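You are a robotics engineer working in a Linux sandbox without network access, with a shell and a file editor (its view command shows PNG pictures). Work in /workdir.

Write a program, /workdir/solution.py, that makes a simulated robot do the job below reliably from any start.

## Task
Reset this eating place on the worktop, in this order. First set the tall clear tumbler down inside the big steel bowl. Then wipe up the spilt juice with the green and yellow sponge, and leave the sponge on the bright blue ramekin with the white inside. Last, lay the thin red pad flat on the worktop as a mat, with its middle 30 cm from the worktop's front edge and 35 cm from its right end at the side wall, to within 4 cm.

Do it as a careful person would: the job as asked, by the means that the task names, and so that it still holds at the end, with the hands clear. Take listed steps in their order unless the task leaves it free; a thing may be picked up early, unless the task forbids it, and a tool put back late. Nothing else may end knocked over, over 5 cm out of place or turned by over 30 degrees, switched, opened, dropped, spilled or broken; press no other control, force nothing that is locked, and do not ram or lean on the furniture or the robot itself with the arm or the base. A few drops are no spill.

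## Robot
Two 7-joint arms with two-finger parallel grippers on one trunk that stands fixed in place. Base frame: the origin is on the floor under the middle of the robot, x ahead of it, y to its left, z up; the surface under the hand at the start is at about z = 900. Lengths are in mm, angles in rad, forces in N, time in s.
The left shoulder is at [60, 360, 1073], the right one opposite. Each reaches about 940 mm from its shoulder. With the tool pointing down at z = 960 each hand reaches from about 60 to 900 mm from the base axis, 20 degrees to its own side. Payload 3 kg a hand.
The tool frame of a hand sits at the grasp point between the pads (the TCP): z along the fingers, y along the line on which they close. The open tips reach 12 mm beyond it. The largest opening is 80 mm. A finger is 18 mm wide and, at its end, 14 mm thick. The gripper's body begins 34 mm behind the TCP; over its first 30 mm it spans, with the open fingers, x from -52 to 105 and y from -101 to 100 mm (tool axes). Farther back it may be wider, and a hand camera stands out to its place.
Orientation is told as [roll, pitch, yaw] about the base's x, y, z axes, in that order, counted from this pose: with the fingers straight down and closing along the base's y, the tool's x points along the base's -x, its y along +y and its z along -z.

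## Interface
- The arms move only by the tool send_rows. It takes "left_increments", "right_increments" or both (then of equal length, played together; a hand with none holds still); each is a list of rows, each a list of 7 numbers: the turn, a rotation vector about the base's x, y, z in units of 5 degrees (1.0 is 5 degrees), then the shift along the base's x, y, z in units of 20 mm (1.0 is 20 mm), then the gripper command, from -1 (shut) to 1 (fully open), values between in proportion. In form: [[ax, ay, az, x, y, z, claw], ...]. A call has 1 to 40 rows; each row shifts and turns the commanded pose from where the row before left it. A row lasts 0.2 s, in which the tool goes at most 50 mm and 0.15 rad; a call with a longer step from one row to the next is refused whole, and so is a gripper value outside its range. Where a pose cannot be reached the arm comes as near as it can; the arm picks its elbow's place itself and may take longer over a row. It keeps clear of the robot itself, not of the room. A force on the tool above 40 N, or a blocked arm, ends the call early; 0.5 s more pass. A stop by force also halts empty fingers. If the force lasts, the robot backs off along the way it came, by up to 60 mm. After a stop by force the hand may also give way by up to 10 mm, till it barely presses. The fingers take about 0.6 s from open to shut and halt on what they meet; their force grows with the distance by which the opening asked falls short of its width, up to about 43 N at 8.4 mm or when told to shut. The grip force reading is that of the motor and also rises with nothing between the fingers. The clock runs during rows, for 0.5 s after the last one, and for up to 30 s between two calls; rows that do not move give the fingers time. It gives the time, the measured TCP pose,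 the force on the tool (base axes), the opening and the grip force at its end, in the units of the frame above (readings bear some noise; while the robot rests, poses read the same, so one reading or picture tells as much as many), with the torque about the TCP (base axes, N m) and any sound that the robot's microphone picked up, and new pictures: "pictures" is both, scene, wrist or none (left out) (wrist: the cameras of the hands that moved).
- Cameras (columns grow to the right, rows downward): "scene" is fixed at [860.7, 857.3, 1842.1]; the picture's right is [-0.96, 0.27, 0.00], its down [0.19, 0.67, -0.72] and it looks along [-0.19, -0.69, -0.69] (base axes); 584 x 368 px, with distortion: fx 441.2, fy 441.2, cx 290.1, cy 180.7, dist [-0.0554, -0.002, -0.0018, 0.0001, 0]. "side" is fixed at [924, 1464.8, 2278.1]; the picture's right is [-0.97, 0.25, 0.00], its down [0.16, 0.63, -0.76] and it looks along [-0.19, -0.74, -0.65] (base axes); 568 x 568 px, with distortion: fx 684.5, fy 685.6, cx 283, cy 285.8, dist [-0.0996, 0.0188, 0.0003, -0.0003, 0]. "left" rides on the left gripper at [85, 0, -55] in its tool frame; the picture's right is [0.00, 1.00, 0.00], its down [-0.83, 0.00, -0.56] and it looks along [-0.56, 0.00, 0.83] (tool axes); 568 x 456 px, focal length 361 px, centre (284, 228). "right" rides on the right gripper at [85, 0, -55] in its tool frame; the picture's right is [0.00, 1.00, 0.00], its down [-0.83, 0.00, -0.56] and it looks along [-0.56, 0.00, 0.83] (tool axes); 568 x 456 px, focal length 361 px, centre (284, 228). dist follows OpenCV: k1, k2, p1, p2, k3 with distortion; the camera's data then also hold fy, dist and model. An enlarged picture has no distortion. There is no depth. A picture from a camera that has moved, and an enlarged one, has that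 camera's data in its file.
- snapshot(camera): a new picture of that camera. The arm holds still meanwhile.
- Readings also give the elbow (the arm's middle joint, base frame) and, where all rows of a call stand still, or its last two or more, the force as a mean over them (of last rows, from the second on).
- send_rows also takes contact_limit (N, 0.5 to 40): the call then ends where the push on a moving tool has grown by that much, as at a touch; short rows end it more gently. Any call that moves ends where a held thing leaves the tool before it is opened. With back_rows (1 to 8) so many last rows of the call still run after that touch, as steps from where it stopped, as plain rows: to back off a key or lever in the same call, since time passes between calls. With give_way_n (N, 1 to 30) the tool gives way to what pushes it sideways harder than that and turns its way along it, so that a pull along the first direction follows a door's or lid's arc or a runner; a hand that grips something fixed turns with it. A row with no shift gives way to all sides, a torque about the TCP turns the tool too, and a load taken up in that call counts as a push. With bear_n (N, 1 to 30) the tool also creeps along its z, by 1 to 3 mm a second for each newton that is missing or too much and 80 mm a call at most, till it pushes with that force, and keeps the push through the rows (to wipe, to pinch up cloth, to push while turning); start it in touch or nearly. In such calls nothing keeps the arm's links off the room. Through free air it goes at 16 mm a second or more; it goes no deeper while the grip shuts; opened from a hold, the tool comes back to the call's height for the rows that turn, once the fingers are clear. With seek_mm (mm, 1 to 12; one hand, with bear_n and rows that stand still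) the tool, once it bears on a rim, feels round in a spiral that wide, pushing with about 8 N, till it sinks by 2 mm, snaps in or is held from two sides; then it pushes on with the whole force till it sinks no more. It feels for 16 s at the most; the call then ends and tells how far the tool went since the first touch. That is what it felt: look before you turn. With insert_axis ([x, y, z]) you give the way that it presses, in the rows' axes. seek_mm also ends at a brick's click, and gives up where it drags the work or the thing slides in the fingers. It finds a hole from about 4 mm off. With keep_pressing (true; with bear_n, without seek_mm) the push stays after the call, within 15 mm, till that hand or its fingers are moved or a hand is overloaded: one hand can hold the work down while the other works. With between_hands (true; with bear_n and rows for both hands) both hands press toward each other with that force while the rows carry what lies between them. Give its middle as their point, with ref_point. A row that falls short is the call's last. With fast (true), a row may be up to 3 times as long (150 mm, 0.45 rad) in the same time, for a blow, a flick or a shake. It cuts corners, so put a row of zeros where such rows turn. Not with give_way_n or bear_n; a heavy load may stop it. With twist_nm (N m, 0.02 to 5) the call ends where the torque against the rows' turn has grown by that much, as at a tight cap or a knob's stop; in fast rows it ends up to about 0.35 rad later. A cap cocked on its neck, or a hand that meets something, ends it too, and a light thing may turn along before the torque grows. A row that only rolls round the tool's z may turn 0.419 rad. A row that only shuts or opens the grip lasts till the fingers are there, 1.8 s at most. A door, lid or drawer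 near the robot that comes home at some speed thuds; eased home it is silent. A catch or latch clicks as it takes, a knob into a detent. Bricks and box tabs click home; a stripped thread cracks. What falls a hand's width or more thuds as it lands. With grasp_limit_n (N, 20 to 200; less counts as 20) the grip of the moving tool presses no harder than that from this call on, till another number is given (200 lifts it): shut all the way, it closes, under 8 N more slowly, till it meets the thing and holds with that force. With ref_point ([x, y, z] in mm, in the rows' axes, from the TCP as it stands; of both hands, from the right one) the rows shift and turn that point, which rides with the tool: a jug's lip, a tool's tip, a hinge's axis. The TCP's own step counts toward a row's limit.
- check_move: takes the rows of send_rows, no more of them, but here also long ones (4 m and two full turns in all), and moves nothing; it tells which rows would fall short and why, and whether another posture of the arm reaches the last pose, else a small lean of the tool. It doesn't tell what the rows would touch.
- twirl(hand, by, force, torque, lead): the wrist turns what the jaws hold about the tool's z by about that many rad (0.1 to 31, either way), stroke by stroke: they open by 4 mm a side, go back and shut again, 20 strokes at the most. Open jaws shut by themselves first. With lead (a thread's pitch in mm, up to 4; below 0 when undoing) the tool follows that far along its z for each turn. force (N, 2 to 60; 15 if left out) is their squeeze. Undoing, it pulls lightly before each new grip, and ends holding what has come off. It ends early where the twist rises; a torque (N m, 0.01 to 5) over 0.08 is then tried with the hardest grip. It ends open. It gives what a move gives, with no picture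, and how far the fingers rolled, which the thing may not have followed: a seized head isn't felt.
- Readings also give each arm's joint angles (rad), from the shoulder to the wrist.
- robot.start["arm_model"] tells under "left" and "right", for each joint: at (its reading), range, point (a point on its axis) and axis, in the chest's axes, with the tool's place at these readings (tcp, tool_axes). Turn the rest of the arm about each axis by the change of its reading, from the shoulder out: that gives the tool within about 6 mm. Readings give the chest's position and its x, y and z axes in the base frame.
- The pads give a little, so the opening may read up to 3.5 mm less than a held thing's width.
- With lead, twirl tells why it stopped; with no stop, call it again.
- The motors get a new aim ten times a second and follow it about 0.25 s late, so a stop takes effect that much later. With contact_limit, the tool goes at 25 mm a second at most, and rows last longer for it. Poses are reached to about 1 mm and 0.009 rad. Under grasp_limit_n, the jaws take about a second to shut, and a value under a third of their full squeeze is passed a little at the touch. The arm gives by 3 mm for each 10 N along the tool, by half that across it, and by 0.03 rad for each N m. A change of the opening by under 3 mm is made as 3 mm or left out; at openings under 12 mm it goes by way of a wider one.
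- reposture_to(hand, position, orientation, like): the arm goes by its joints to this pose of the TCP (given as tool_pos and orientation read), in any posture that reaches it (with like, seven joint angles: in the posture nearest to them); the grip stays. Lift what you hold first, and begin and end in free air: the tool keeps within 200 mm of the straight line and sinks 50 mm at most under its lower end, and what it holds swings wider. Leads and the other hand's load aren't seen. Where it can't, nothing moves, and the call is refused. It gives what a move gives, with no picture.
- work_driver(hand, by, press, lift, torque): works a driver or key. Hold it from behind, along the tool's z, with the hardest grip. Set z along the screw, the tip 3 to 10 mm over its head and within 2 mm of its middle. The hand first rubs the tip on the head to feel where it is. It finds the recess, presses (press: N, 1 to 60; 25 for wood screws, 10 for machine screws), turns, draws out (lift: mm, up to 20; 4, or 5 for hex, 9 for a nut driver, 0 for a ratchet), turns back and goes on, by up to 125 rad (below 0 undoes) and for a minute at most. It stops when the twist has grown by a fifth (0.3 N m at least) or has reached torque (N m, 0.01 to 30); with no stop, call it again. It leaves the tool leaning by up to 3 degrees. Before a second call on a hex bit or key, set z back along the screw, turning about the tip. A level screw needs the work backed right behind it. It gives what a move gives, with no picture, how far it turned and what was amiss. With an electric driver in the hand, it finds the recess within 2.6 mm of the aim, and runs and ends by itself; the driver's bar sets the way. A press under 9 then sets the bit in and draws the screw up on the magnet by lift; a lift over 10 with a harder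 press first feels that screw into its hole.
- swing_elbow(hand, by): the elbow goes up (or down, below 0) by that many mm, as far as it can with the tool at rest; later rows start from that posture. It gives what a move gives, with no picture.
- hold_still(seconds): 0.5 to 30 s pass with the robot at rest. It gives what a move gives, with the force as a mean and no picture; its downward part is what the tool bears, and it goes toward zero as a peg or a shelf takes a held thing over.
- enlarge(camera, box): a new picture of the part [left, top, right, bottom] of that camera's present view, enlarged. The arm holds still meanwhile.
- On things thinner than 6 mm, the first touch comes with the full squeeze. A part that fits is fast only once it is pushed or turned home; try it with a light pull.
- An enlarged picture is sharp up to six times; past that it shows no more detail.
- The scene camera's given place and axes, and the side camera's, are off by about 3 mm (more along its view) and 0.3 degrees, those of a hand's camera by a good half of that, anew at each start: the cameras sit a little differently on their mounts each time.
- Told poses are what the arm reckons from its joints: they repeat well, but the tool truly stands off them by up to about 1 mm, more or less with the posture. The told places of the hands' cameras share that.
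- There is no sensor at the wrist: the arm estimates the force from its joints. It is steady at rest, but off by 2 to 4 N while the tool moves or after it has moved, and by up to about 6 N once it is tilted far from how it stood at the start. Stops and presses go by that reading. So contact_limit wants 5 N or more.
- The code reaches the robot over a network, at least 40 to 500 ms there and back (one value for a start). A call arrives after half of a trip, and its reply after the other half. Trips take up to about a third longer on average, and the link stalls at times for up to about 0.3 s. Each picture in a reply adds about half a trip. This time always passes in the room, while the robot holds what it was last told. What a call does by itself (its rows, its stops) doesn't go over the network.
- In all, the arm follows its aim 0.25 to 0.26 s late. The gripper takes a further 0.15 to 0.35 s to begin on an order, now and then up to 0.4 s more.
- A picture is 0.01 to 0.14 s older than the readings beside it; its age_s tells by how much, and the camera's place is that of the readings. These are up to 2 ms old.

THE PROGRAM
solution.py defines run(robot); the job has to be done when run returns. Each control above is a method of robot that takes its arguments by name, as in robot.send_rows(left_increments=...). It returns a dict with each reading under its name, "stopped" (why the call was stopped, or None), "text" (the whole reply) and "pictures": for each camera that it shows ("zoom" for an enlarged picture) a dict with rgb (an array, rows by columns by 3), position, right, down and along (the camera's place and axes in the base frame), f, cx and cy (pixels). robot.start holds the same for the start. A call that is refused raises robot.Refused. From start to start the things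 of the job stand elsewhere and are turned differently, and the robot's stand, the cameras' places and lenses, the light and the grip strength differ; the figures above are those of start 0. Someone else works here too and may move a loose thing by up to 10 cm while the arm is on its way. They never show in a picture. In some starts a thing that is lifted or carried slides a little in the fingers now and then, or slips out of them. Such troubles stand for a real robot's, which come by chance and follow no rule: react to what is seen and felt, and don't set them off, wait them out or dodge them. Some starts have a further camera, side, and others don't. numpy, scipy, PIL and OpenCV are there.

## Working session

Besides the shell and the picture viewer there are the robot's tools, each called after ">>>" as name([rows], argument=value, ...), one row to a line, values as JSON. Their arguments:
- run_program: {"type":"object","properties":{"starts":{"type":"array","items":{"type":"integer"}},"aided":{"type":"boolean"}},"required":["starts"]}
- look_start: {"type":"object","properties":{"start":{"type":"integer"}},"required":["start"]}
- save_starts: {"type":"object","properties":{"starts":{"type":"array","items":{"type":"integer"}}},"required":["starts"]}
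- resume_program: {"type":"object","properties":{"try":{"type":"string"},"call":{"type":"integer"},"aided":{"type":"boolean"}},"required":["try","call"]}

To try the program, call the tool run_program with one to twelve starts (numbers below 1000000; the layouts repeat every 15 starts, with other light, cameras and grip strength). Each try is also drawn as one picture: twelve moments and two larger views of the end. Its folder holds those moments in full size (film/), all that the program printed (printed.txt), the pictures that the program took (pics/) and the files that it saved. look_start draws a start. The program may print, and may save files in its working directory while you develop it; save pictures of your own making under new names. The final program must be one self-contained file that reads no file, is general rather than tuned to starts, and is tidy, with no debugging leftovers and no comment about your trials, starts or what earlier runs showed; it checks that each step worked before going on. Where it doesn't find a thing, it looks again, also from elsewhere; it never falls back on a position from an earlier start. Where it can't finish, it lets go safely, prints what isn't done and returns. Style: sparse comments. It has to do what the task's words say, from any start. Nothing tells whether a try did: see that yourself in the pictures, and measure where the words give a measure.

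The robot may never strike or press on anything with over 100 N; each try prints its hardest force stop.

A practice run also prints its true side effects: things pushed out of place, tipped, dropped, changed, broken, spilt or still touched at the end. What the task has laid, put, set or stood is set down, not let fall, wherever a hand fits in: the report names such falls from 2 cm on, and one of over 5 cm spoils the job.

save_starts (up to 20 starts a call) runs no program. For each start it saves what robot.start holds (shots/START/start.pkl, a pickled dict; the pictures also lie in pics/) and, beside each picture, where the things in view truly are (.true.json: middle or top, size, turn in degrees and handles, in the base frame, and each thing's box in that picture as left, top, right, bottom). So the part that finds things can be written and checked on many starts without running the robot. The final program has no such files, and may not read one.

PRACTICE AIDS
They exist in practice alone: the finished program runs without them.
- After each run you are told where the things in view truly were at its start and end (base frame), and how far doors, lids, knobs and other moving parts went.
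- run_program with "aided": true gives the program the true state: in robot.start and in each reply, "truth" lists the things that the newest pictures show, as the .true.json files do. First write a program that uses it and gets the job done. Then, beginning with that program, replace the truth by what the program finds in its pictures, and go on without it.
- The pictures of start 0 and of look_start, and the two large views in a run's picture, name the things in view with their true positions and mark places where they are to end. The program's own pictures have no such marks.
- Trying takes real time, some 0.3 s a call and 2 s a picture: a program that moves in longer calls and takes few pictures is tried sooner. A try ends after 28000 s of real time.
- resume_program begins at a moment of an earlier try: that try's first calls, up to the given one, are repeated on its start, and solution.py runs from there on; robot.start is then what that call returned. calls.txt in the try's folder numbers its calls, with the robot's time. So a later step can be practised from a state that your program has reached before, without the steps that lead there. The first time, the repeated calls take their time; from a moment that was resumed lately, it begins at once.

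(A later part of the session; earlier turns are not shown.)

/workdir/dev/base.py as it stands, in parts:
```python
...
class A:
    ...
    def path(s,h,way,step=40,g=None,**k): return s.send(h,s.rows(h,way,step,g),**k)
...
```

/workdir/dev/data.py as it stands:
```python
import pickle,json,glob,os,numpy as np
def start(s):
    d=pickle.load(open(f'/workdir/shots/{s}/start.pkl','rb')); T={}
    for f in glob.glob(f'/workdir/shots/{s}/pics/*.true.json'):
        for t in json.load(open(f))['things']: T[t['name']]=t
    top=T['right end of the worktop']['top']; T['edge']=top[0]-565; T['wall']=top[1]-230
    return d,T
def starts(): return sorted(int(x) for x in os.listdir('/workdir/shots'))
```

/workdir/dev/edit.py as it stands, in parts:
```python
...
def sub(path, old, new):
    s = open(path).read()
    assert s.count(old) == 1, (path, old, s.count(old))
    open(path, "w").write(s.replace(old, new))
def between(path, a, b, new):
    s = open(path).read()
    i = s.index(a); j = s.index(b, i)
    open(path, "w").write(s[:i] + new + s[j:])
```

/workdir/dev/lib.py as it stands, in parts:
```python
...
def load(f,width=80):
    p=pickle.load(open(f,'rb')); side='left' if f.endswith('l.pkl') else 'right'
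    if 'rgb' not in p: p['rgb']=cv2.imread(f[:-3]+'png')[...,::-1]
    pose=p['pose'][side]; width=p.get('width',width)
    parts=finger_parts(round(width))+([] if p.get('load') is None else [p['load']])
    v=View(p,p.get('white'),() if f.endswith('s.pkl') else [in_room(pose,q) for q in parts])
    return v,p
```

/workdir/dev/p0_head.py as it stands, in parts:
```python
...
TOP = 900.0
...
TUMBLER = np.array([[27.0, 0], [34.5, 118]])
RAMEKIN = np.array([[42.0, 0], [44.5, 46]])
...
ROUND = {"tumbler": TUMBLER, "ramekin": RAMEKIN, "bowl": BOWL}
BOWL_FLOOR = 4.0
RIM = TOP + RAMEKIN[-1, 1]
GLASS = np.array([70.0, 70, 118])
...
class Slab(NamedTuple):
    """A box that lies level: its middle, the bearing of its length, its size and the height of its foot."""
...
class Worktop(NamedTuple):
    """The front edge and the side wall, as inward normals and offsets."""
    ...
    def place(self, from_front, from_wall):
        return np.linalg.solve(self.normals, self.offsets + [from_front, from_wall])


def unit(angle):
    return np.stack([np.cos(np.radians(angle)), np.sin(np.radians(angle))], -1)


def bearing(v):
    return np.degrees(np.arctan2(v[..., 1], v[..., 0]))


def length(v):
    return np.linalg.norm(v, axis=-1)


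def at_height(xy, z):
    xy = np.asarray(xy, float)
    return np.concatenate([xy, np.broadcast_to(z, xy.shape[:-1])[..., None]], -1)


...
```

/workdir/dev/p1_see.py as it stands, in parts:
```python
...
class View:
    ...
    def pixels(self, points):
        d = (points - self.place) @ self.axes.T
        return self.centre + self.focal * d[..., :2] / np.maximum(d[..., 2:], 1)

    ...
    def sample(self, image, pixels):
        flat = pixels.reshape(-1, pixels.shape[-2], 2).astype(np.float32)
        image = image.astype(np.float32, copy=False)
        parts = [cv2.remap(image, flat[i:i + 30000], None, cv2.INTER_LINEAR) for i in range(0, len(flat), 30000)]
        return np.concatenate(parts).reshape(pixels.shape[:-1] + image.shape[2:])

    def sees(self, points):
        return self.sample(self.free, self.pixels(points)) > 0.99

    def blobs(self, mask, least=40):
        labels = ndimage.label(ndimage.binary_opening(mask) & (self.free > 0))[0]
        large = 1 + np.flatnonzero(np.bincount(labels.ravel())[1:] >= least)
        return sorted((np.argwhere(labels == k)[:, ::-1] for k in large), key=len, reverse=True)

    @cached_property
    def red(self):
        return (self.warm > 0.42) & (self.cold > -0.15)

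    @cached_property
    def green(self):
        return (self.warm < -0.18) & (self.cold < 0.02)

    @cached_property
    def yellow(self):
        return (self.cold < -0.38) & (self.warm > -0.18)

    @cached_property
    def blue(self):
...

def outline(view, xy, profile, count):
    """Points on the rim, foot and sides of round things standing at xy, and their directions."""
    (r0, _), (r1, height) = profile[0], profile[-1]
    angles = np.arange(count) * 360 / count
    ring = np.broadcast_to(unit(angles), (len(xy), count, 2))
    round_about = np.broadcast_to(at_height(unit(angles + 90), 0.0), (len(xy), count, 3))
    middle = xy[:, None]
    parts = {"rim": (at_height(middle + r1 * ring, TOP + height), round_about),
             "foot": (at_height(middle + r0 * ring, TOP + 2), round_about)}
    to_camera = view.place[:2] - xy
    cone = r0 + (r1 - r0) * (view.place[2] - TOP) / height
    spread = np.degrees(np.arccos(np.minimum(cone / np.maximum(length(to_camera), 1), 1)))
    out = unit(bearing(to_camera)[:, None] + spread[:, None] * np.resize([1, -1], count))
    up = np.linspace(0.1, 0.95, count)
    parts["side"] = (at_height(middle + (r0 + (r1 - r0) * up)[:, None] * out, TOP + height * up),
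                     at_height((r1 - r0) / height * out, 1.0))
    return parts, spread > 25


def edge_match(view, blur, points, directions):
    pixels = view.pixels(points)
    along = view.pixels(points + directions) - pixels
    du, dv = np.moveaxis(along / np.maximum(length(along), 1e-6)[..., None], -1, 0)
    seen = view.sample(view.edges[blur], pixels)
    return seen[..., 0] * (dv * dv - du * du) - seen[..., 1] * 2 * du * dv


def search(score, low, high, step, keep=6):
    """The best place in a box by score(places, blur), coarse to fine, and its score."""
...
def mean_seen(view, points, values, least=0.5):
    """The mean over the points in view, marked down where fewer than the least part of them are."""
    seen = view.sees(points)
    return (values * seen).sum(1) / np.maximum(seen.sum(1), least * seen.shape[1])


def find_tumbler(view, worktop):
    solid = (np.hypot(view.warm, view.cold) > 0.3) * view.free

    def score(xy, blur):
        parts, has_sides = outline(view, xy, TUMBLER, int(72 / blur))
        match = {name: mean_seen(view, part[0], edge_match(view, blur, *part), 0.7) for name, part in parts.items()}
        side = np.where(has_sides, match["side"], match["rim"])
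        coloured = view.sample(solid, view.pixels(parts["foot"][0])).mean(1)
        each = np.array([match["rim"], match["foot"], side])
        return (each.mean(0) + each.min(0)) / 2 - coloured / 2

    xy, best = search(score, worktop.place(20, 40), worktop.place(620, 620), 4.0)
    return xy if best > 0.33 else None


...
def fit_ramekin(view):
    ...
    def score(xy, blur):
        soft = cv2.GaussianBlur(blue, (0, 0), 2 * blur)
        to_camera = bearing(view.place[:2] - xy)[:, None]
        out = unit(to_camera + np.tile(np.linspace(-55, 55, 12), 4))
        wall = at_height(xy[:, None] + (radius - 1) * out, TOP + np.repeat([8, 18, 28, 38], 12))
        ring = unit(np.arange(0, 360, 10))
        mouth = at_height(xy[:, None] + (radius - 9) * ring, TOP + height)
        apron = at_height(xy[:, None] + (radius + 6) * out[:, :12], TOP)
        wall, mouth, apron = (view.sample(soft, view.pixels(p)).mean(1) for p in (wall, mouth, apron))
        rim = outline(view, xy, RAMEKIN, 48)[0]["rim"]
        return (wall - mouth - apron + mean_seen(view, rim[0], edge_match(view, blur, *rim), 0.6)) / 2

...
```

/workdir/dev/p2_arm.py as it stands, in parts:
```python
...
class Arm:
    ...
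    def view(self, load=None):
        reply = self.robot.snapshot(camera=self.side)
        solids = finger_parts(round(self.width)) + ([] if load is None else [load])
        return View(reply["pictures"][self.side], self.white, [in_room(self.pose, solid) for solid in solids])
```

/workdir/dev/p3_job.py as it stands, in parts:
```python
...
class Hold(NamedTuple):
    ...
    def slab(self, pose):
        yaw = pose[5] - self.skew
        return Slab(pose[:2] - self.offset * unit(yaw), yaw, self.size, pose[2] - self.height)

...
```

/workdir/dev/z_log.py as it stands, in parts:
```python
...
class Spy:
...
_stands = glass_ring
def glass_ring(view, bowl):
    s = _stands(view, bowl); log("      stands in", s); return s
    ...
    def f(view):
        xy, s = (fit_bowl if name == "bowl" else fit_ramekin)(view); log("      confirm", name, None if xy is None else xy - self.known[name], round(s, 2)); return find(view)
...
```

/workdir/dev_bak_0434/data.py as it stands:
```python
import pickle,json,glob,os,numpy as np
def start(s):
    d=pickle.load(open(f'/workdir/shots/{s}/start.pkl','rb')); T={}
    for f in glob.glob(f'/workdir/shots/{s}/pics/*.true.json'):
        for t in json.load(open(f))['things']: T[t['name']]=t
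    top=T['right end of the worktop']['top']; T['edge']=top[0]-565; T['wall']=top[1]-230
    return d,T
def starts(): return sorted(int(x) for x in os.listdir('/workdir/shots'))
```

View /workdir/runs/026_start158/film.png

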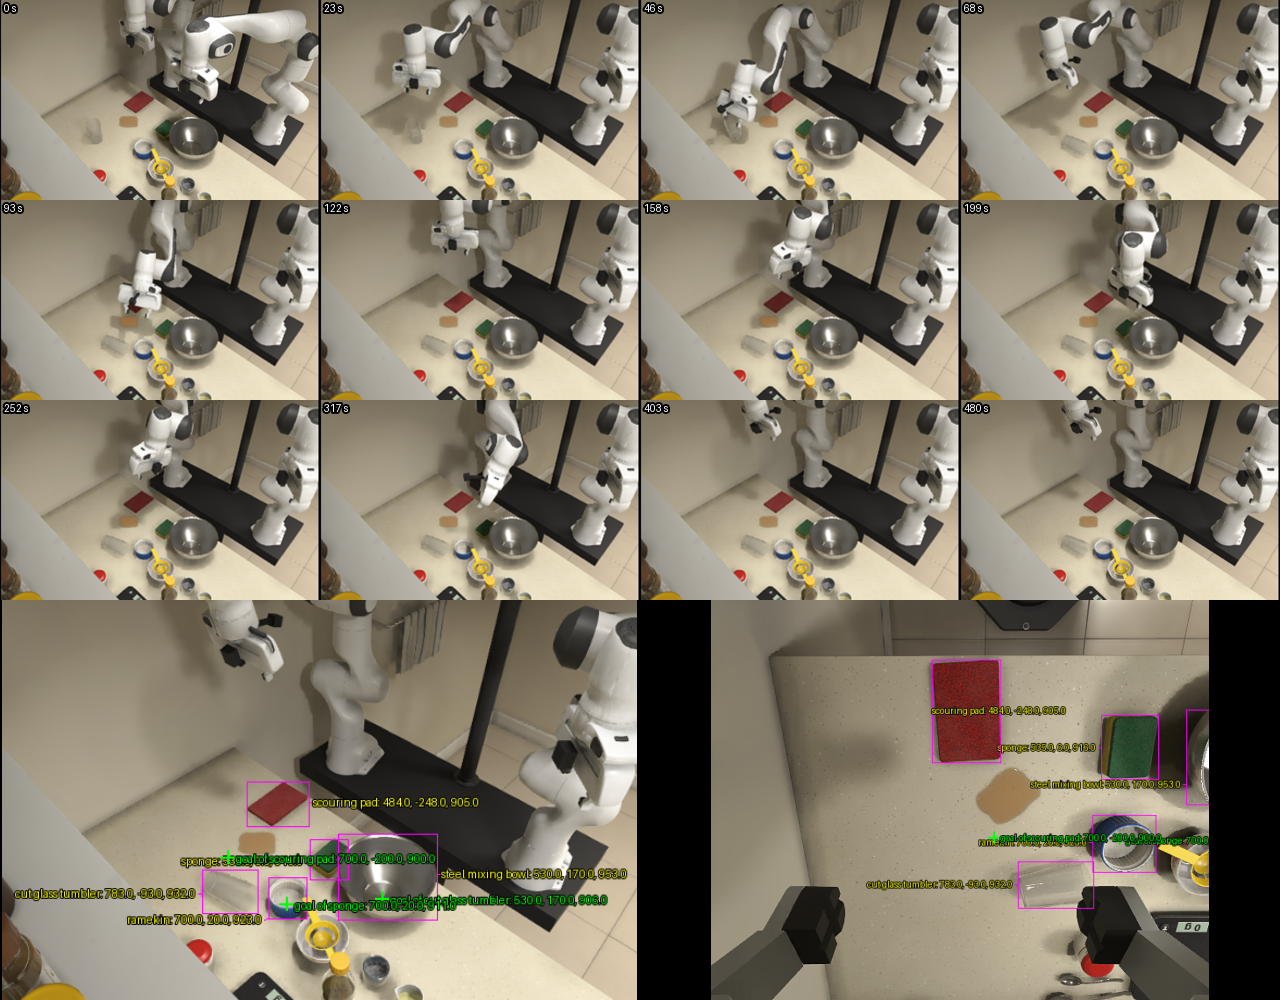

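```bash
cd /workdir && grep -v check runs/026_start158/log.txt | cut -c1-260 | sed -n 22,75p; echo ------; grep -n "truth moved" runs/026_start160/log.txt | head; grep -v check runs/026_start160/log.txt | cut -c1-260 | sed -n 28,50p
```

```text
 16 t=29.9 repo right [762.9, -210.1, 1155.6] el [216.0, -332.0, 1359.1] q3 0.091 
 17 t=32.6 r rows 9 {} [769.8, -211.8, 1105.7] [   0.   35. -168.] F [0.0, -0.9, -0.8] w 80.0 gf 0.0 el [224.0, -339.8, 1355.0] q3 0.187  
 18 t=33.9 r rows 1 {} [769.9, -212.9, 1062.4] [  -0.   35. -168.] F [0.9, -1.6, -0.3] w 80.0 gf 0.1 el [238.1, -339.9, 1346.0] q3 0.183  
 19 picture v05
      look ('tumbler',) tumbler[-0.1 -0.4] 1.1s
 20 t=37.1 r rows 3 {} [783.9, -209.0, 1042.9] [   0.   35. -168.] F [0.6, -0.6, -1.1] w 80.0 gf 0.0 el [256.0, -336.9, 1334.1] q3 0.162  
 21 t=40.4 r rows 12 {'contact_limit': 7} [808.9, -204.3, 1006.5] [   0.   35. -168.] F [0.4, -0.3, 0.2] w 80.0 gf 0.1 el [285.1, -327.9, 1307.9] q3 0.103  
 22 picture v06
      look ('tumbler',) tumbler[-2.1  0.3] 1.0s
 23 t=43.6 r rows 1 {'grasp_limit_n': 30} [809.1, -204.1, 1006.1] [  -0.   35. -169.] F [0.8, -1.6, -0.1] w 69.0 gf 27.9 el [284.9, -328.8, 1307.2] q3 0.113  
 24 still F [1.2, -1.4, 0.1] M [0.1, 0.07, 0.03] w 69.0 gf 27.9
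 25 t=46.5 r rows 3 {} [808.9, -204.1, 1035.7] [  -0.   35. -169.] F [1.6, -1.6, -3.1] w 69.0 gf 28.1 el [274.9, -330.9, 1317.1] q3 0.133  
      truth moved cut glass tumbler [811.0, -203.0, 959.0] -> [811.0, -203.0, 989.0] tilt 0
 26 still F [-0.1, -0.8, -2.1] M [0.02, -0.19, -0.19] w 69.0 gf 27.3
      choose 4 (0, array([ 528.5,  167.3, 1010.3,   23.2,   26.2,  228.4]), 80.0, None, 'gap', np.float64(95.8)) 0.0s
 28 t=50.5 r rows 9 {} [799.7, -191.3, 1145.2] [  -0.   35. -168.] F [2.8, -1.7, -1.0] w 41.9 gf 0.1 el [242.0, -334.1, 1343.1] q3 0.19 stopped in row 6 (right hand): the held thing left the tool; the commanded pose is now the measured one 
      truth moved cut glass tumbler [811.0, -203.0, 989.0] -> [783.0, -93.0, 932.0] tilt 87
!! stopped in row 6 (right hand): the held thing left the tool; the commanded pose is now the measured one
 29 still F [1.6, -1.0, -1.3] M [0.13, -0.06, -0.03] w 0.0 gf 0.0
 30 t=53.6 r rows 1 {} [799.6, -191.4, 1145.2] [  -0.   35. -168.] F [1.5, -0.9, -1.3] w 80.0 gf 0.0 el [242.0, -334.1, 1343.1] q3 0.19  
 31 t=54.7 r rows 1 {} [799.6, -191.4, 1145.2] [  -0.   35. -168.] F [1.6, -1.4, -1.3] w 80.0 gf 0.0 el [242.0, -334.1, 1343.1] q3 0.19  
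 32 t=57.4 r rows 9 {} [740.2, -206.6, 1186.6] [-17.  18. 149.] F [0.5, -2.8, -0.4] w 80.0 gf 0.0 el [197.2, -334.9, 1367.9] q3 0.127  
 33 t=60.1 r rows 9 {} [664.1, -225.2, 1239.3] [-11.  -3. 100.] F [2.1, -0.7, -1.8] w 80.0 gf 0.2 el [161.0, -340.0, 1382.9] q3 0.084  
 34 t=62.8 r rows 9 {} [586.9, -243.2, 1293.1] [ 3.  1. 47.] F [1.5, -2.1, -0.6] w 80.0 gf 0.0 el [145.0, -343.2, 1388.2] q3 0.07  
 35 t=65.5 r rows 9 {} [520.1, -260.3, 1339.9] [ 0. 14.  0.] F [0.6, -0.4, 0.3] w 80.0 gf 0.0 el [141.8, -344.0, 1388.9] q3 0.059  
== set the tumbler in the bowl
 36 t=68.2 r rows 9 {} [715.6, -209.4, 1207.7] [ 0.  2. -0.] F [0.8, -1.9, 0.3] w 80.0 gf 0.1 el [268.0, -317.9, 1320.9] q3 0.073  
 37 t=69.7 r rows 2 {} [744.6, -202.6, 1188.9] [ 0. -0. -0.] F [1.9, -1.4, 1.2] w 80.0 gf 0.1 el [288.1, -312.1, 1302.0] q3 0.072  
 38 picture v07
      look ('tumbler',) ramekin[2.1 0.4] 1.1s
 39 t=74.0 r rows 9 {} [708.7, -262.9, 1241.9] [-2. -5. 33.] F [1.3, -2.5, -0.9] w 80.0 gf 0.0 el [227.1, -340.9, 1352.9] q3 0.119  
 40 t=75.5 r rows 3 {} [697.3, -280.1, 1258.9] [-3. -5. 42.] F [0.8, -2.0, 0.1] w 80.0 gf 0.0 el [212.0, -347.0, 1362.1] q3 0.122  
 41 picture v08
      look ('tumbler',) ramekin[ 1.4 -0.9] tumbler[-96.4  40.3] 1.1s
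      choose 15 (11.7, array([ 684.6,  -53.7, 1006.3,   31.4,   15.4,  206.1]), 80.0, (np.float64(2.294305745404184), np.float64(106.27660817715596), 35, 0.0), 'gap', np.float64(45.4)) 0.0s
 43 t=80.4 r rows 9 {} [685.1, -226.0, 1229.0] [-12.  -6.  85.] F [1.6, -0.6, 1.3] w 80.0 gf 0.1 el [174.1, -342.0, 1377.9] q3 0.199  
 44 t=83.1 r rows 9 {} [667.8, -156.4, 1192.4] [-21.   9. 137.] F [2.5, -2.7, 1.6] w 80.0 gf 0.0 el [145.1, -333.9, 1387.1] q3 0.271  
 45 t=84.6 repo right [667.8, -156.4, 1192.5] el [145.1, -333.9, 1387.1] q3 0.271 
 46 t=87.3 r rows 9 {} [652.4, -87.0, 1153.2] [  -8.   32. -168.] F [0.4, -2.5, -0.2] w 80.0 gf 0.0 el [140.8, -325.2, 1387.1] q3 0.33  
 47 t=89.0 repo right [652.4, -87.2, 1153.3] el [140.8, -325.2, 1387.1] q3 0.33 
 48 t=90.7 r rows 4 {} [648.3, -70.5, 1064.1] [   0.   35. -154.] F [1.0, -1.4, -0.4] w 80.0 gf 0.0 el [176.0, -318.9, 1374.8] q3 0.323  
 49 t=92.1 repo right [648.6, -70.2, 1063.7] el [171.9, -310.1, 1376.0] q3 0.106 
 50 picture v09
      look ('tumbler',) ramekin[ 0.2 -0.2] tumbler[-82.7  85.3] 1.1s
      choose 15 (11.7, array([ 698.3,   -8.8, 1006.3,   30.7,   16.9,  208.8]), 80.0, (np.float64(2.294305745404184), np.float64(106.27660817715596), 35, 0.0), 'gap', np.float64(31.6)) 0.0s
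 52 t=96.2 r rows 5 {} [663.6, -28.4, 1063.2] [   0.   35. -151.] F [2.5, -1.8, -0.6] w 80.0 gf 0.1 el [195.0, -296.8, 1363.0] q3 0.141  
 53 picture v10
      look ('tumbler',) ramekin[ 0.2 -2.5] 1.1s
 54 t=100.6 r rows 9 {} [717.1, -16.8, 1196.7] [  -3.   12. -167.] F [1.4, -0.9, -2.0] w 80.0 gf 0.1 el [265.1, -264.1, 1308.1] q3 0.145  
 55 picture v11
      look ('tumbler',) sponge[1.2 0.5] 1.0s
 56 t=104.9 r rows 9 {} [693.3, -44.0, 1221.7] [ -7.   4. 149.] F [1.4, -1.3, -2.3] w 80.0 gf 0.0 el [247.9, -265.9, 1322.9] q3 -0.012  
 57 t=107.6 r rows 9 {} [663.0, -79.7, 1252.9] [-2. -1. 91.] F [0.6, -1.1, 0.2] w 80.0 gf 0.1 el [232.9, -273.1, 1336.0] q3 -0.117  
 58 t=109.7 r rows 6 {} [645.3, -97.8, 1269.7] [-0. -0. 59.] F [2.5, -2.2, -0.2] w 80.0 gf 0.0 el [224.0, -276.9, 1343.0] q3 -0.171  
------
35:      truth moved cut glass tumbler [778.0, -182.0, 959.0] -> [777.0, -182.0, 989.0] tilt 1
40:      truth moved cut glass tumbler [777.0, -182.0, 989.0] -> [719.0, -91.0, 932.0] tilt 86
41:      truth moved ramekin [750.0, 20.0, 923.0] -> [749.0, 28.0, 923.0] tilt 0
44:      truth moved cut glass tumbler [719.0, -91.0, 932.0] -> [653.0, -119.0, 932.0] tilt 87
46:      truth moved cut glass tumbler [653.0, -119.0, 932.0] -> [634.0, -129.0, 932.0] tilt 87
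 21 t=41.8 r rows 12 {'contact_limit': 7} [776.8, -181.2, 1006.2] [   0.   35. -166.] F [0.4, -0.9, -0.4] w 79.9 gf 0.0 el [265.0, -317.9, 1323.9] q3 0.07  
 22 picture v06
      look ('tumbler',) tumbler[-1.4  2.3] 1.0s
 23 t=45.3 r rows 1 {'grasp_limit_n': 30} [776.9, -181.3, 1006.2] [   0.   35. -166.] F [0.6, -0.8, -0.3] w 68.8 gf 28.2 el [264.9, -319.0, 1324.1] q3 0.072  
 24 still F [0.7, -0.9, -0.3] M [0.01, -0.01, 0.31] w 68.8 gf 27.9
 25 t=48.4 r rows 4 {} [776.3, -181.3, 1036.1] [   0.   35. -166.] F [-2.1, -0.6, -2.9] w 68.8 gf 27.5 el [254.1, -322.0, 1332.9] q3 0.089  
      truth moved cut glass tumbler [778.0, -182.0, 959.0] -> [777.0, -182.0, 989.0] tilt 1
 26 still F [-2.2, -0.4, -3.1] M [-0.01, -0.32, 0.14] w 68.8 gf 28.0
      choose 4 (0, array([ 558.8,  172. , 1010.3,   23.9,   25.5,  226.8]), 80.0, None, 'gap', np.float64(84.5)) 0.0s
 28 t=52.5 r rows 9 {} [749.3, -138.8, 1144.6] [  -0.   35. -162.] F [0.4, -0.5, -0.9] w 0.0 gf 21.5 el [209.1, -323.1, 1360.9] q3 0.175 stopped in row 7 (right hand): the held thing left the tool; the commanded pose is now the measured one 
      truth moved cut glass tumbler [777.0, -182.0, 989.0] -> [719.0, -91.0, 932.0] tilt 86
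      truth moved ramekin [750.0, 20.0, 923.0] -> [749.0, 28.0, 923.0] tilt 0
!! stopped in row 7 (right hand): the held thing left the tool; the commanded pose is now the measured one
 29 still F [0.4, -0.2, -1.1] M [0.01, -0.13, 0.29] w 0.0 gf 21.8
      truth moved cut glass tumbler [719.0, -91.0, 932.0] -> [653.0, -119.0, 932.0] tilt 87
 30 t=55.5 r rows 1 {} [749.4, -138.6, 1144.9] [  -0.   35. -162.] F [0.3, -0.1, -1.1] w 79.9 gf 0.0 el [209.1, -323.1, 1360.9] q3 0.175  
      truth moved cut glass tumbler [653.0, -119.0, 932.0] -> [634.0, -129.0, 932.0] tilt 87
 31 t=56.7 r rows 1 {} [749.4, -138.6, 1144.9] [  -0.   35. -162.] F [0.3, -0.1, -1.1] w 79.9 gf 0.1 el [209.1, -323.1, 1360.9] q3 0.175  
 32 t=59.4 r rows 9 {} [704.4, -162.2, 1182.3] [-17.  19. 156.] F [0.3, -0.6, -1.0] w 79.9 gf 0.0 el [172.0, -330.1, 1378.1] q3 0.127  
 33 t=62.0 r rows 9 {} [647.4, -193.5, 1232.5] [-13.  -2. 110.] F [-1.2, 1.2, -0.4] w 79.9 gf 0.1 el [144.8, -338.1, 1388.0] q3 0.094  
 34 t=64.7 r rows 9 {} [589.9, -222.9, 1279.2] [ 2. -3. 60.] F [0.0, 0.8, -0.5] w 79.9 gf 0.1 el [134.2, -342.1, 1391.0] q3 0.082  
 35 t=67.4 r rows 9 {} [532.5, -253.9, 1329.2] [ 3. 12. 12.] F [-1.0, -0.8, 0.8] w 79.9 gf 0.0 el [142.1, -343.8, 1389.0] q3 0.068  
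 36 t=69.0 r rows 3 {} [519.6, -260.0, 1341.0] [-0. 15. -0.] F [0.8, -0.8, 1.0] w 79.9 gf 0.1 el [143.8, -344.0, 1388.0] q3 0.068  
```

```bash
cd /workdir && cat dev/lib.py dev/sheet.py dev/edit.py dev/r3.py; python3 -c "
import pickle
for r in ('158','160'):
    d=pickle.load(open(f'runs/026_start{r}/v08.pkl','rb')); print(d['truth']['cut glass tumbler'])
    d=pickle.load(open(f'runs/026_start{r}/v20.pkl','rb')); print(d['truth']['cut glass tumbler'])
"; ls runs/026_start158/v*.png | wc -l; ls runs/026_start160/v*.png | wc -l; ls runs | grep -E "^02[78]"; python3 dev/sheet.py /tmp/a.png 3 0.75 runs/026_start158/v07.png runs/026_start158/v08.png runs/026_start158/v13.png runs/026_start160/v07.png runs/026_start160/v08.png runs/026_start160/v09.png
```

```text
import sys,time,glob,pickle,os; sys.path.insert(0,'/workdir/dev')
exec(''.join(open(f).read() for f in sorted(glob.glob('/workdir/dev/p[0-9]_*.py'))))
from data import *
from sheet import sheet
np.set_printoptions(suppress=True,precision=1,linewidth=250)
NAMES = {"tumbler": "cut glass tumbler", "bowl": "steel mixing bowl", "ramekin": "ramekin", "sponge": "sponge", "pad": "scouring pad"}
def load(f,width=80):
    p=pickle.load(open(f,'rb')); side='left' if f.endswith('l.pkl') else 'right'
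    if 'rgb' not in p: p['rgb']=cv2.imread(f[:-3]+'png')[...,::-1]
    pose=p['pose'][side]; width=p.get('width',width)
    parts=finger_parts(round(width))+([] if p.get('load') is None else [p['load']])
    v=View(p,p.get('white'),() if f.endswith('s.pkl') else [in_room(pose,q) for q in parts])
    return v,p
import sys,cv2,numpy as np
def sheet(files,out,cols=3,scale=1.0,labels=None):
    ims=[cv2.imread(f) if isinstance(f,str) else f for f in files]
    h=max(i.shape[0] for i in ims); w=max(i.shape[1] for i in ims)
    rows=(len(ims)+cols-1)//cols
    S=np.zeros((rows*h,cols*w,3),np.uint8)
    for k,i in enumerate(ims):
        i=i.copy()
        lab=labels[k] if labels else (files[k] if isinstance(files[k],str) else str(k))
        cv2.putText(i,lab[-40:],(4,14),0,0.45,(0,255,255),1)
        S[k//cols*h:k//cols*h+i.shape[0],k%cols*w:k%cols*w+i.shape[1]]=i
    if scale!=1: S=cv2.resize(S,None,fx=scale,fy=scale,interpolation=cv2.INTER_AREA if scale<1 else cv2.INTER_CUBIC)
    cv2.imwrite(out,S)
if __name__=='__main__':
    sheet(sys.argv[4:],sys.argv[1],int(sys.argv[2]),float(sys.argv[3]))
H, S, A, J, Z = ("/workdir/dev/"+n for n in ("p0_head.py", "p1_see.py", "p2_arm.py", "p3_job.py", "z_log.py"))
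def sub(path, old, new):
    s = open(path).read()
    assert s.count(old) == 1, (path, old, s.count(old))
    open(path, "w").write(s.replace(old, new))
def between(path, a, b, new):
    s = open(path).read()
    i = s.index(a); j = s.index(b, i)
    open(path, "w").write(s[:i] + new + s[j:])


def run(robot):
    spy = Spy(robot)
    spy.start = dict(robot.start, pictures={**robot.snapshot(camera="right")["pictures"], **robot.snapshot(camera="left")["pictures"]})
    job = Job(spy); arm = job.arm
    arm.opening = 0; job.held = tumbler_hold(35)
    arm.grip(0, grasp_limit_n=200); arm.pause(); print(arm.width, arm.squeeze)
    goal = np.array([528.5, 167.3, 1144.3, 23.2, 26.2, 228.4])
    try:
        arm.move(*job.way_to(goal), step=8)
    except Setback as e:
        print(e, arm.pose); return
    print("held", arm.width)
{'name': 'cut glass tumbler', 'centre': [783.0, -93.0, 932.0], 'size': [70.0, 68.0, 118.0], 'yaw': -163.0, 'tilt': 87, 'foot_top_z': [880.0, 984.0]}
{'name': 'cut glass tumbler', 'centre': [783.0, -93.0, 932.0], 'size': [70.0, 68.0, 118.0], 'yaw': -163.0, 'tilt': 87, 'foot_top_z': [880.0, 984.0]}
{'name': 'cut glass tumbler', 'centre': [634.0, -129.0, 932.0], 'size': [70.0, 68.0, 118.0], 'yaw': 30.0, 'tilt': 87, 'foot_top_z': [885.0, 978.0]}
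{'name': 'cut glass tumbler', 'centre': [634.0, -129.0, 932.0], 'size': [70.0, 68.0, 118.0], 'yaw': 30.0, 'tilt': 87, 'foot_top_z': [885.0, 978.0]}
46
38
027_start158
028_start158
```

View /tmp/a.png

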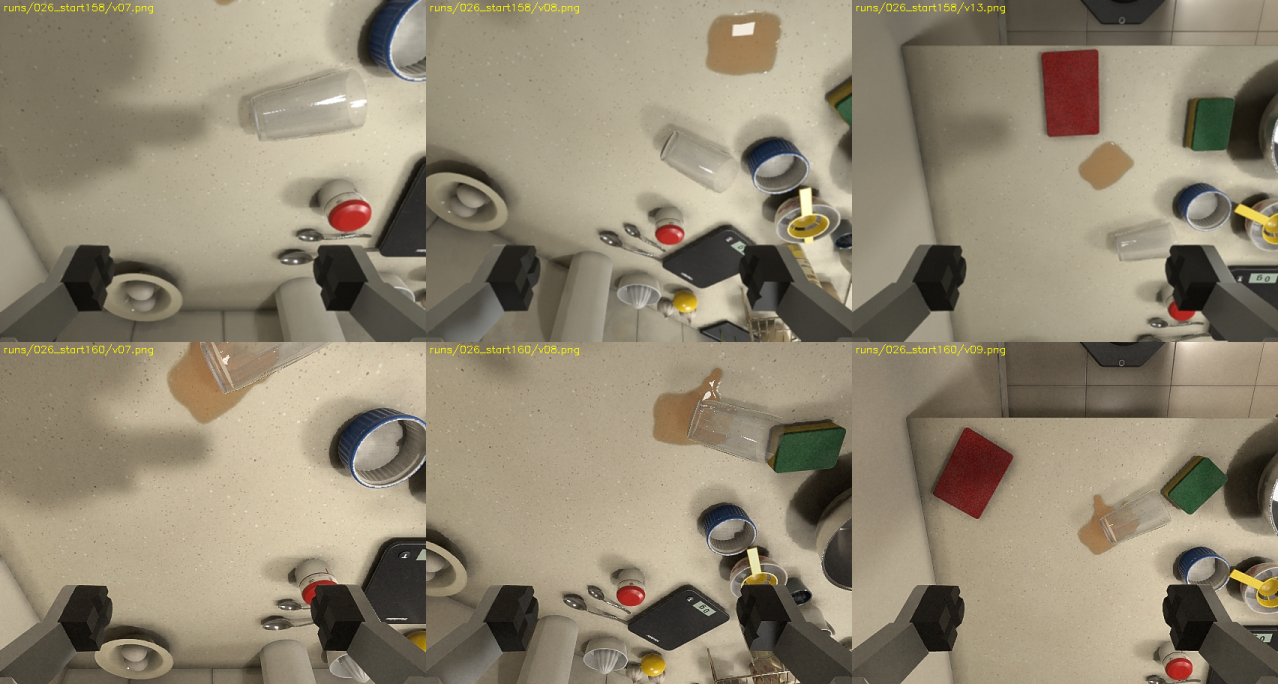

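```bash
cd /workdir && mkdir -p dev/bak029 && cp dev/p[0-9]_*.py dev/z_log.py dev/bak029/ && cat > /tmp/e1.py <<'EOF'
import sys; sys.path.insert(0,'/workdir/dev')
from edit import *
between(S, "def outline(", "def edge_match(", '''def outline(view, feet, profile, count, frame=UPRIGHT):
    """Points on the rim, foot and sides of round things whose axis is the frame's last, and their directions."""
    (r0, _), (r1, height) = profile[0], profile[-1]
    angles = np.arange(count) * 360 / count
    round_about = at_height(unit(angles + 90), 0.0)
    camera = (view.place - feet) @ frame.T
    cone = r0 + (r1 - r0) * camera[:, 2] / height
    spread = np.degrees(np.arccos(np.clip(cone / np.maximum(length(camera[:, :2]), 1), -1, 1)))
    out = unit(bearing(camera)[:, None] + spread[:, None] * np.resize([1, -1], count))
    up = np.linspace(0.1, 0.95, count)
    parts = {"rim": (at_height(r1 * unit(angles), height), round_about),
             "foot": (at_height(r0 * unit(angles), 2.0), round_about),
             "side": (at_height((r0 + (r1 - r0) * up)[:, None] * out, height * up),
                      at_height((r1 - r0) / height * out, 1.0))}
    return {name: (feet[:, None] + at @ frame, along @ frame) for name, (at, along) in parts.items()}, spread > 25


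''')
between(S, "def find_tumbler(", "def glass_ring(", '''def glass_match(view, feet, blur, frame=UPRIGHT):
    parts, has_sides = outline(view, feet, TUMBLER, int(72 / blur), frame)
    match = {name: mean_seen(view, part[0], edge_match(view, blur, *part), 0.7) for name, part in parts.items()}
    side = np.where(has_sides, match["side"], match["rim"])
    coloured = view.sample(view.coloured, view.pixels(parts["foot"][0])).mean(1)
    each = np.array([match["rim"], match["foot"], side])
    return (each.mean(0) + each.min(0)) / 2 - coloured / 2


def fit_standing(view, low, high):
    return search(lambda xy, blur: glass_match(view, at_height(xy, TOP), blur), low, high, 4.0)


def fit_lying(view, low, high):
    """A tumbler on its side, as a slab whose bearing runs from foot to mouth, and its score."""
    def fit(yaw, low, high, step):
        frame = Rotation.from_euler("yz", [90 - TAPER, yaw], degrees=True).as_matrix().T
        foot = at_height(-GLASS[2] / 2 * unit(yaw), TOP + TUMBLER[0, 0])
        xy, score = search(lambda xy, blur: glass_match(view, at_height(xy, 0.0) + foot, blur, frame), low, high, step, 2)
        return Slab(xy, yaw, GLASS[::-1]), score

    rough = sorted((fit(yaw, low, high, 6.0) for yaw in range(0, 360, 12)), key=lambda f: -f[1])[:4]
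    fine = (fit(slab.yaw + turn, slab.xy - 4, slab.xy + 4, 4.0) for slab, _ in rough for turn in range(-6, 7, 2))
    return max(fine, key=lambda f: f[1])


def find_tumbler(view, worktop):
    xy, best = fit_standing(view, worktop.place(20, 40), worktop.place(620, 620))
    return xy if best > 0.33 else None


''')
sub(S, '''    @cached_property
    def juice(self):''', '''    @cached_property
    def coloured(self):
        return (np.hypot(self.warm, self.cold) > 0.3) * self.free

    @cached_property
    def juice(self):''')
sub(S, 'rim = outline(view, xy, RAMEKIN, 48)[0]["rim"]', 'rim = outline(view, at_height(xy, TOP), RAMEKIN, 48)[0]["rim"]')
sub(H, 'BOWL_FLOOR = 4.0\n', 'UPRIGHT = np.eye(3)\nTAPER = 3.6\nBOWL_FLOOR = 4.0\n')
EOF
python3 /tmp/e1.py && cat > /tmp/t1.py <<'EOF'
import sys; sys.path.insert(0,'/workdir/dev')
from lib import *
r=sys.argv[1]; edge={'158':400,'160':450}[r]
wt=Worktop(np.eye(2),np.array([edge,-550.]))
for k in range(7,25):
    v,p=load(f'runs/026_start{r}/v{k:02d}.pkl')
    T=np.array(p['truth']['cut glass tumbler']['centre'])
    lo,hi=wt.place(20,40),wt.place(620,620)
    t0=time.process_time(); xy,s=fit_standing(v,lo,hi); t1=time.process_time(); sl,s2=fit_lying(v,lo,hi); t2=time.process_time()
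    print(r,k,'sees',v.sees(T[None])[0],'dist',round(length(T-v.place)),'stand',xy-T[:2],round(s,2),'lying',sl.xy-T[:2],sl.yaw,round(s2,2),f'{t1-t0:.1f} {t2-t1:.1f}',flush=True)
EOF
(python3 /tmp/t1.py 158 > /tmp/o158 &  python3 /tmp/t1.py 160 > /tmp/o160; wait); cat /tmp/o158 /tmp/o160
```

```text
158 7 sees True dist 353 stand [-88.  40.] 0.28 lying [-0.5 -1. ] 104 0.44 0.8 9.0
158 8 sees True dist 473 stand [-96.3  40.3] 0.38 lying [1.3 1.5] 104 0.47 0.8 10.0
158 9 sees True dist 250 stand [-82.7  85.3] 0.47 lying [-4.8  0.5] 104 0.49 0.8 9.9
158 10 sees True dist 255 stand [-80.7  85.3] 0.28 lying [-1.3  1.2] 104 0.45 0.8 9.9
158 11 sees True dist 348 stand [-68.  103.7] 0.3 lying [-3.   0.7] 104 0.41 0.6 9.1
158 12 sees True dist 439 stand [-204.3  -22.7] 0.22 lying [-233.   167.2] 4 0.47 0.7 8.9
158 13 sees True dist 609 stand [-138.7  155. ] 0.33 lying [-241.    96.7] 2 0.46 0.6 8.9
158 14 sees False dist 309 stand [-102.7  118.7] 0.24 lying [-114.3  129.7] 332 0.28 0.7 9.4
158 15 sees False dist 328 stand [-72.  106.3] 0.32 lying [-266.2   95.7] 4 0.31 0.7 9.0
158 16 sees True dist 449 stand [-145.7  163. ] 0.23 lying [-233.  166.] 6 0.42 0.7 9.0
158 17 sees True dist 609 stand [-139.7  156. ] 0.34 lying [-240.7   96.7] 2 0.46 0.6 8.3
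158 18 sees False dist 245 stand [-77. 125.] 0.21 lying [-151.   127.5] 56 0.25 0.7 8.5
158 19 sees True dist 454 stand [120.  154.7] 0.21 lying [0.8 0.5] 104 0.46 0.6 8.5
158 20 sees True dist 449 stand [144.   90.7] 0.23 lying [-233.3  166. ] 6 0.44 0.6 8.0
158 21 sees True dist 609 stand [-140.3  154.7] 0.35 lying [-249.    95.7] -2 0.47 0.6 7.5
158 22 sees False dist 309 stand [-150.7   85.7] 0.21 lying [-114.8  129.8] 332 0.27 0.6 8.0
158 23 sees False dist 328 stand [-70.7 104. ] 0.31 lying [-234.5  123.3] 270 0.3 0.6 7.7
158 24 sees True dist 449 stand [-146.3  159. ] 0.23 lying [-232.  166.] 6 0.43 0.6 7.2
160 7 sees False dist 315 stand [82.3 92. ] 0.22 lying [125.2 167.3] 248 0.31 0.8 9.0
160 8 sees True dist 433 stand [94.  87.7] 0.3 lying [-45.5 203.5] 12 0.34 0.8 10.1
160 9 sees True dist 533 stand [46.3 83. ] 0.2 lying [-119.8 -279.3] 238 0.34 0.8 9.4
160 10 sees True dist 499 stand [-97.3 199. ] 0.21 lying [366. 159.] 272 0.38 0.8 9.6
160 11 sees True dist 449 stand [57.7 55.3] 0.2 lying [ -53.3 -327.5] 64 0.38 0.8 8.7
160 12 sees True dist 560 stand [45.  88.7] 0.22 lying [-126.2 -283. ] 242 0.34 0.8 8.6
160 13 sees True dist 478 stand [81.7 87.7] 0.23 lying [-50.7 205.8] 8 0.39 0.7 9.0
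160 14 sees True dist 479 stand [-136.7  170.3] 0.28 lying [-2.5 -0.7] 118 0.41 0.8 9.0
160 15 sees False dist 315 stand [82.3 92.3] 0.21 lying [124.7 166.7] 248 0.32 0.8 8.9
160 16 sees True dist 433 stand [95. 88.] 0.3 lying [-45.3 204.2] 14 0.33 0.8 8.9
160 17 sees True dist 533 stand [48.  81.3] 0.19 lying [-71.  199.3] -4 0.38 0.7 8.4
160 18 sees True dist 499 stand [-91.3 200. ] 0.22 lying [366.3 159.5] 272 0.37 0.7 8.2
160 19 sees True dist 449 stand [56.  53.7] 0.17 lying [ -52.7 -327.2] 64 0.38 0.7 8.2
160 20 sees True dist 560 stand [44.3 88.7] 0.22 lying [ -61.7 -320.2] 64 0.36 0.7 8.0
160 21 sees True dist 478 stand [83.3 93.7] 0.25 lying [-50.7 208.3] 10 0.41 0.6 7.7
160 22 sees True dist 479 stand [-135.3  171. ] 0.3 lying [-1.7 -0.5] 120 0.38 0.7 7.7
160 23 sees False dist 315 stand [80.  88.3] 0.2 lying [126.2 167.8] 242 0.32 0.6 7.6
160 24 sees True dist 434 stand [95.7 88. ] 0.27 lying [-43.5 211.5] 192 0.38 0.6 7.2
```

```bash
cd /workdir && cat > /tmp/e2.py <<'EOF'
import sys; sys.path.insert(0,'/workdir/dev')
from edit import *
between(S, "def glass_match(", "def glass_ring(", '''def glass_match(view, feet, blur, frame=UPRIGHT):
    """How well the edges fit a tumbler, marked down where the worktop under it does not show through."""
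    parts, has_sides = outline(view, feet, TUMBLER, int(72 / blur), frame)
    match = {name: mean_seen(view, part[0], edge_match(view, blur, *part), 0.7) for name, part in parts.items()}
    side = np.where(has_sides, match["side"], match["rim"])
    each = np.array([match["rim"], match["foot"], side])
    if frame is UPRIGHT:
        low = parts["foot"][0]
    else:
        sides = parts["side"][0]
        low = 0.75 * sides + 0.25 * np.roll(sides, 1, axis=1)
    return (each.mean(0) + each.min(0)) / 2 - view.sample(view.opaque, view.pixels(low)).mean(1) / 2


def fit_standing(view, low, high):
    return search(lambda xy, blur: glass_match(view, at_height(xy, TOP), blur), low, high, 4.0)


def fit_lying(view, low, high):
    """A tumbler on its side, as a slab whose bearing runs from foot to mouth, and its score."""
    def fit(yaw, low, high, step):
        frame = Rotation.from_euler("yz", [90 - TAPER, yaw], degrees=True).as_matrix().T
        foot = at_height(-GLASS[2] / 2 * unit(yaw), TOP + TUMBLER[0, 0])
        xy, score = search(lambda xy, blur: glass_match(view, at_height(xy, 0.0) + foot, blur, frame), low, high, step, 2)
        return Slab(xy, yaw, GLASS[::-1]), score

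    rough = sorted((fit(yaw, low, high, 6.0) for yaw in range(0, 360, 12)), key=lambda f: -f[1])[:4]
    fine = (fit(slab.yaw + turn, slab.xy - 4, slab.xy + 4, 4.0) for slab, _ in rough for turn in range(-6, 7, 2))
    return max(fine, key=lambda f: f[1])


def find_tumbler(view, worktop):
    xy, best = fit_standing(view, worktop.place(20, 40), worktop.place(620, 620))
    return xy if best > 0.33 else None


''')
sub(S, '''    def coloured(self):
        return (np.hypot(self.warm, self.cold) > 0.3) * self.free
''', '''    def opaque(self):
        coloured = (np.hypot(self.warm, self.cold) > 0.3) & ~self.juice
        return (coloured | (self.light < np.median(self.light) - 0.45)) * self.free
''')
EOF
python3 /tmp/e2.py && sed -i 's/range(7,25)/range(7,21)/' /tmp/t1.py && (python3 /tmp/t1.py 158 > /tmp/o158 &  python3 /tmp/t1.py 160 > /tmp/o160; wait); cat /tmp/o158 /tmp/o160
```

```text
158 7 sees True dist 353 stand [-94.3  35.7] 0.2 lying [-0.5 -1. ] 104 0.44 0.7 7.9
158 8 sees True dist 473 stand [-96.3  40. ] 0.29 lying [1.3 1.5] 104 0.47 0.6 7.8
158 9 sees True dist 250 stand [-95.   90.3] 0.24 lying [-4.8  0.5] 104 0.49 0.6 8.3
158 10 sees True dist 255 stand [-91.7  96.7] 0.29 lying [-1.3  1.2] 104 0.45 0.6 8.5
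158 11 sees True dist 348 stand [-60.  110.3] 0.26 lying [-3.   0.7] 104 0.41 0.6 8.0
158 12 sees True dist 439 stand [-204.3  -22.7] 0.22 lying [-1.5  1.5] 106 0.35 0.7 8.2
158 13 sees True dist 609 stand [-138.7  155. ] 0.33 lying [-0.5 -1. ] 102 0.34 0.5 7.6
158 14 sees False dist 309 stand [-102.7  118.7] 0.24 lying [-113.7  124.2] 342 0.25 0.6 8.0
158 15 sees False dist 328 stand [-71.7 107. ] 0.32 lying [-92.  117.2] 162 0.24 0.6 8.1
158 16 sees True dist 449 stand [-145.7  163. ] 0.23 lying [1.3 1. ] 104 0.38 0.6 7.7
158 17 sees True dist 609 stand [-139.7  156. ] 0.34 lying [ 0.3 -1. ] 100 0.35 0.5 7.4
158 18 sees False dist 245 stand [-80. 118.] 0.2 lying [-58.7 104. ] 312 0.21 0.6 7.6
158 19 sees True dist 454 stand [120.  154.7] 0.21 lying [0.8 0.5] 104 0.46 0.6 7.1
158 20 sees True dist 449 stand [-146.3  163.7] 0.23 lying [0.7 1.5] 106 0.39 0.5 7.7
160 7 sees False dist 315 stand [ 47.7 -76.3] 0.2 lying [125.3 166.7] 246 0.2 0.7 7.8
160 8 sees True dist 433 stand [90.7 82.3] 0.21 lying [2.3 0.7] 122 0.29 0.6 7.7
160 9 sees True dist 533 stand [46.3 83. ] 0.2 lying [-17.   -2.3] 134 0.28 0.6 7.7
160 10 sees True dist 499 stand [-18.7 159.3] 0.18 lying [-1.8 -0.5] 120 0.35 0.6 7.9
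160 11 sees True dist 449 stand [57.7 55.3] 0.2 lying [-1.2 -1.2] 120 0.31 0.7 8.0
160 12 sees True dist 560 stand [45.  88.7] 0.22 lying [-4.5  6. ] 120 0.29 0.6 7.9
160 13 sees True dist 478 stand [81.3 86. ] 0.22 lying [2.  0.5] 120 0.3 0.7 7.8
160 14 sees True dist 479 stand [-136.7  170.3] 0.28 lying [-2.5 -0.7] 118 0.41 0.6 7.9
160 15 sees False dist 315 stand [ 48.  -76.7] 0.19 lying [125.8 168.3] 248 0.22 0.6 7.9
160 16 sees True dist 433 stand [ 46. 206.] 0.2 lying [2.5 0.3] 122 0.28 0.6 7.4
160 17 sees True dist 533 stand [48.  81.3] 0.19 lying [-3.   6.5] 116 0.29 0.6 7.7
160 18 sees True dist 499 stand [ 44.3 139. ] 0.19 lying [-2.5  0. ] 120 0.36 0.6 7.3
160 19 sees True dist 449 stand [56.  53.7] 0.17 lying [-1.  -2.2] 120 0.31 0.6 7.1
160 20 sees True dist 560 stand [44.3 88.7] 0.22 lying [-4.5  6. ] 120 0.31 0.5 7.3
```

```bash
cd /workdir && cat > /tmp/t2.py <<'EOF'
import sys,re; sys.path.insert(0,'/workdir/dev')
from lib import *
part=int(sys.argv[1])
runs=sorted(glob.glob('runs/02[236]_start*'))[part::2]
for r in runs:
    L=open(r+'/log.txt').read().split('\n')
    m=re.search(r'worktop@\[\s*([-\d.]+)\s+([-\d.]+)',' '.join(L)); wt=Worktop(np.eye(2),np.array([float(m[1]),float(m[2])]))
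    names=[L[i-1].split()[-1] for i,l in enumerate(L) if "look ('tumbler'" in l and 'picture' in L[i-1]]
    for n in names[:8]:
        v,p=load(f'{r}/{n}.pkl'); t=p['truth'].get('cut glass tumbler')
        if t is None or t.get('tilt',0)>20: continue
        T=np.array(t['centre']); lo,hi=wt.place(20,40),wt.place(620,620)
        xy,s=fit_standing(v,lo,hi); sl,s2=fit_lying(v,T[:2]-130,T[:2]+130)
        print(r[5:],n,int(v.sees(T[None])[0]),round(length(T-v.place)),round(length(xy-T[:2]),1),round(s,2),round(length(sl.xy-T[:2])),round(s2,2),flush=True)
EOF
(python3 /tmp/t2.py 0 > /tmp/oa &  python3 /tmp/t2.py 1 > /tmp/ob; wait); cat /tmp/oa /tmp/ob > /tmp/oc; wc -l /tmp/oc; echo lowest standing; sort -k6 -n /tmp/oc | head -12; echo highest lying; sort -k8 -n -r /tmp/oc | head -8; echo margin; awk '{print $6-$8, $0}' /tmp/oc | sort -n | head -8; echo err; sort -k5 -n -r /tmp/oc | head -8
```

```text
169 /tmp/oc
lowest standing
022_start120 v13 0 703 510.4 0.2 166 0.14
022_start126 v06 1 146 1.7 0.35 149 0.16
026_start164 v02 1 685 4.8 0.35 28 0.33
023_start138 v06 1 146 2.0 0.36 15 0.19
026_start153 v06 1 146 1.9 0.37 30 0.16
026_start163 v06 1 145 3.6 0.37 21 0.16
022_start119 v08 1 318 3.6 0.38 29 0.29
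022_start120 v09 1 145 4.1 0.38 145 0.18
022_start123 v06 1 146 0.9 0.38 20 0.19
026_start160 v06 1 146 2.9 0.38 38 0.17
022_start119 v02 1 686 3.7 0.39 40 0.31
022_start119 v09 1 317 2.1 0.39 29 0.29
highest lying
026_start161 v02 1 634 5.1 0.56 27 0.41
023_start131 v02 1 634 4.3 0.59 32 0.41
026_start152 v02 1 639 2.4 0.53 31 0.4
022_start124 v02 1 627 0.3 0.54 33 0.38
026_start162 v02 1 577 3.1 0.59 26 0.36
026_start158 v02 1 583 3.6 0.57 25 0.36
022_start117 v02 1 576 4.7 0.57 23 0.36
023_start149 v02 1 685 1.1 0.39 40 0.35
margin
0.02 026_start164 v02 1 685 4.8 0.35 28 0.33
0.04 023_start149 v02 1 685 1.1 0.39 40 0.35
0.06 022_start120 v13 0 703 510.4 0.2 166 0.14
0.07 023_start134 v02 1 686 5.7 0.39 33 0.32
0.08 022_start119 v02 1 686 3.7 0.39 40 0.31
0.09 022_start119 v08 1 318 3.6 0.38 29 0.29
0.1 022_start119 v09 1 317 2.1 0.39 29 0.29
0.12 022_start119 v07 1 320 5.5 0.41 40 0.29
err
022_start120 v13 0 703 510.4 0.2 166 0.14
023_start136 v05 1 218 24.7 0.58 87 0.26
026_start162 v05 1 204 11.2 0.62 35 0.28
026_start152 v05 1 206 9.7 0.61 25 0.24
023_start144 v05 1 200 8.2 0.56 22 0.28
023_start145 v02 1 566 7.1 0.54 29 0.32
022_start122 v04 1 322 6.4 0.49 41 0.26
023_start133 v02 1 621 5.8 0.55 24 0.34
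```

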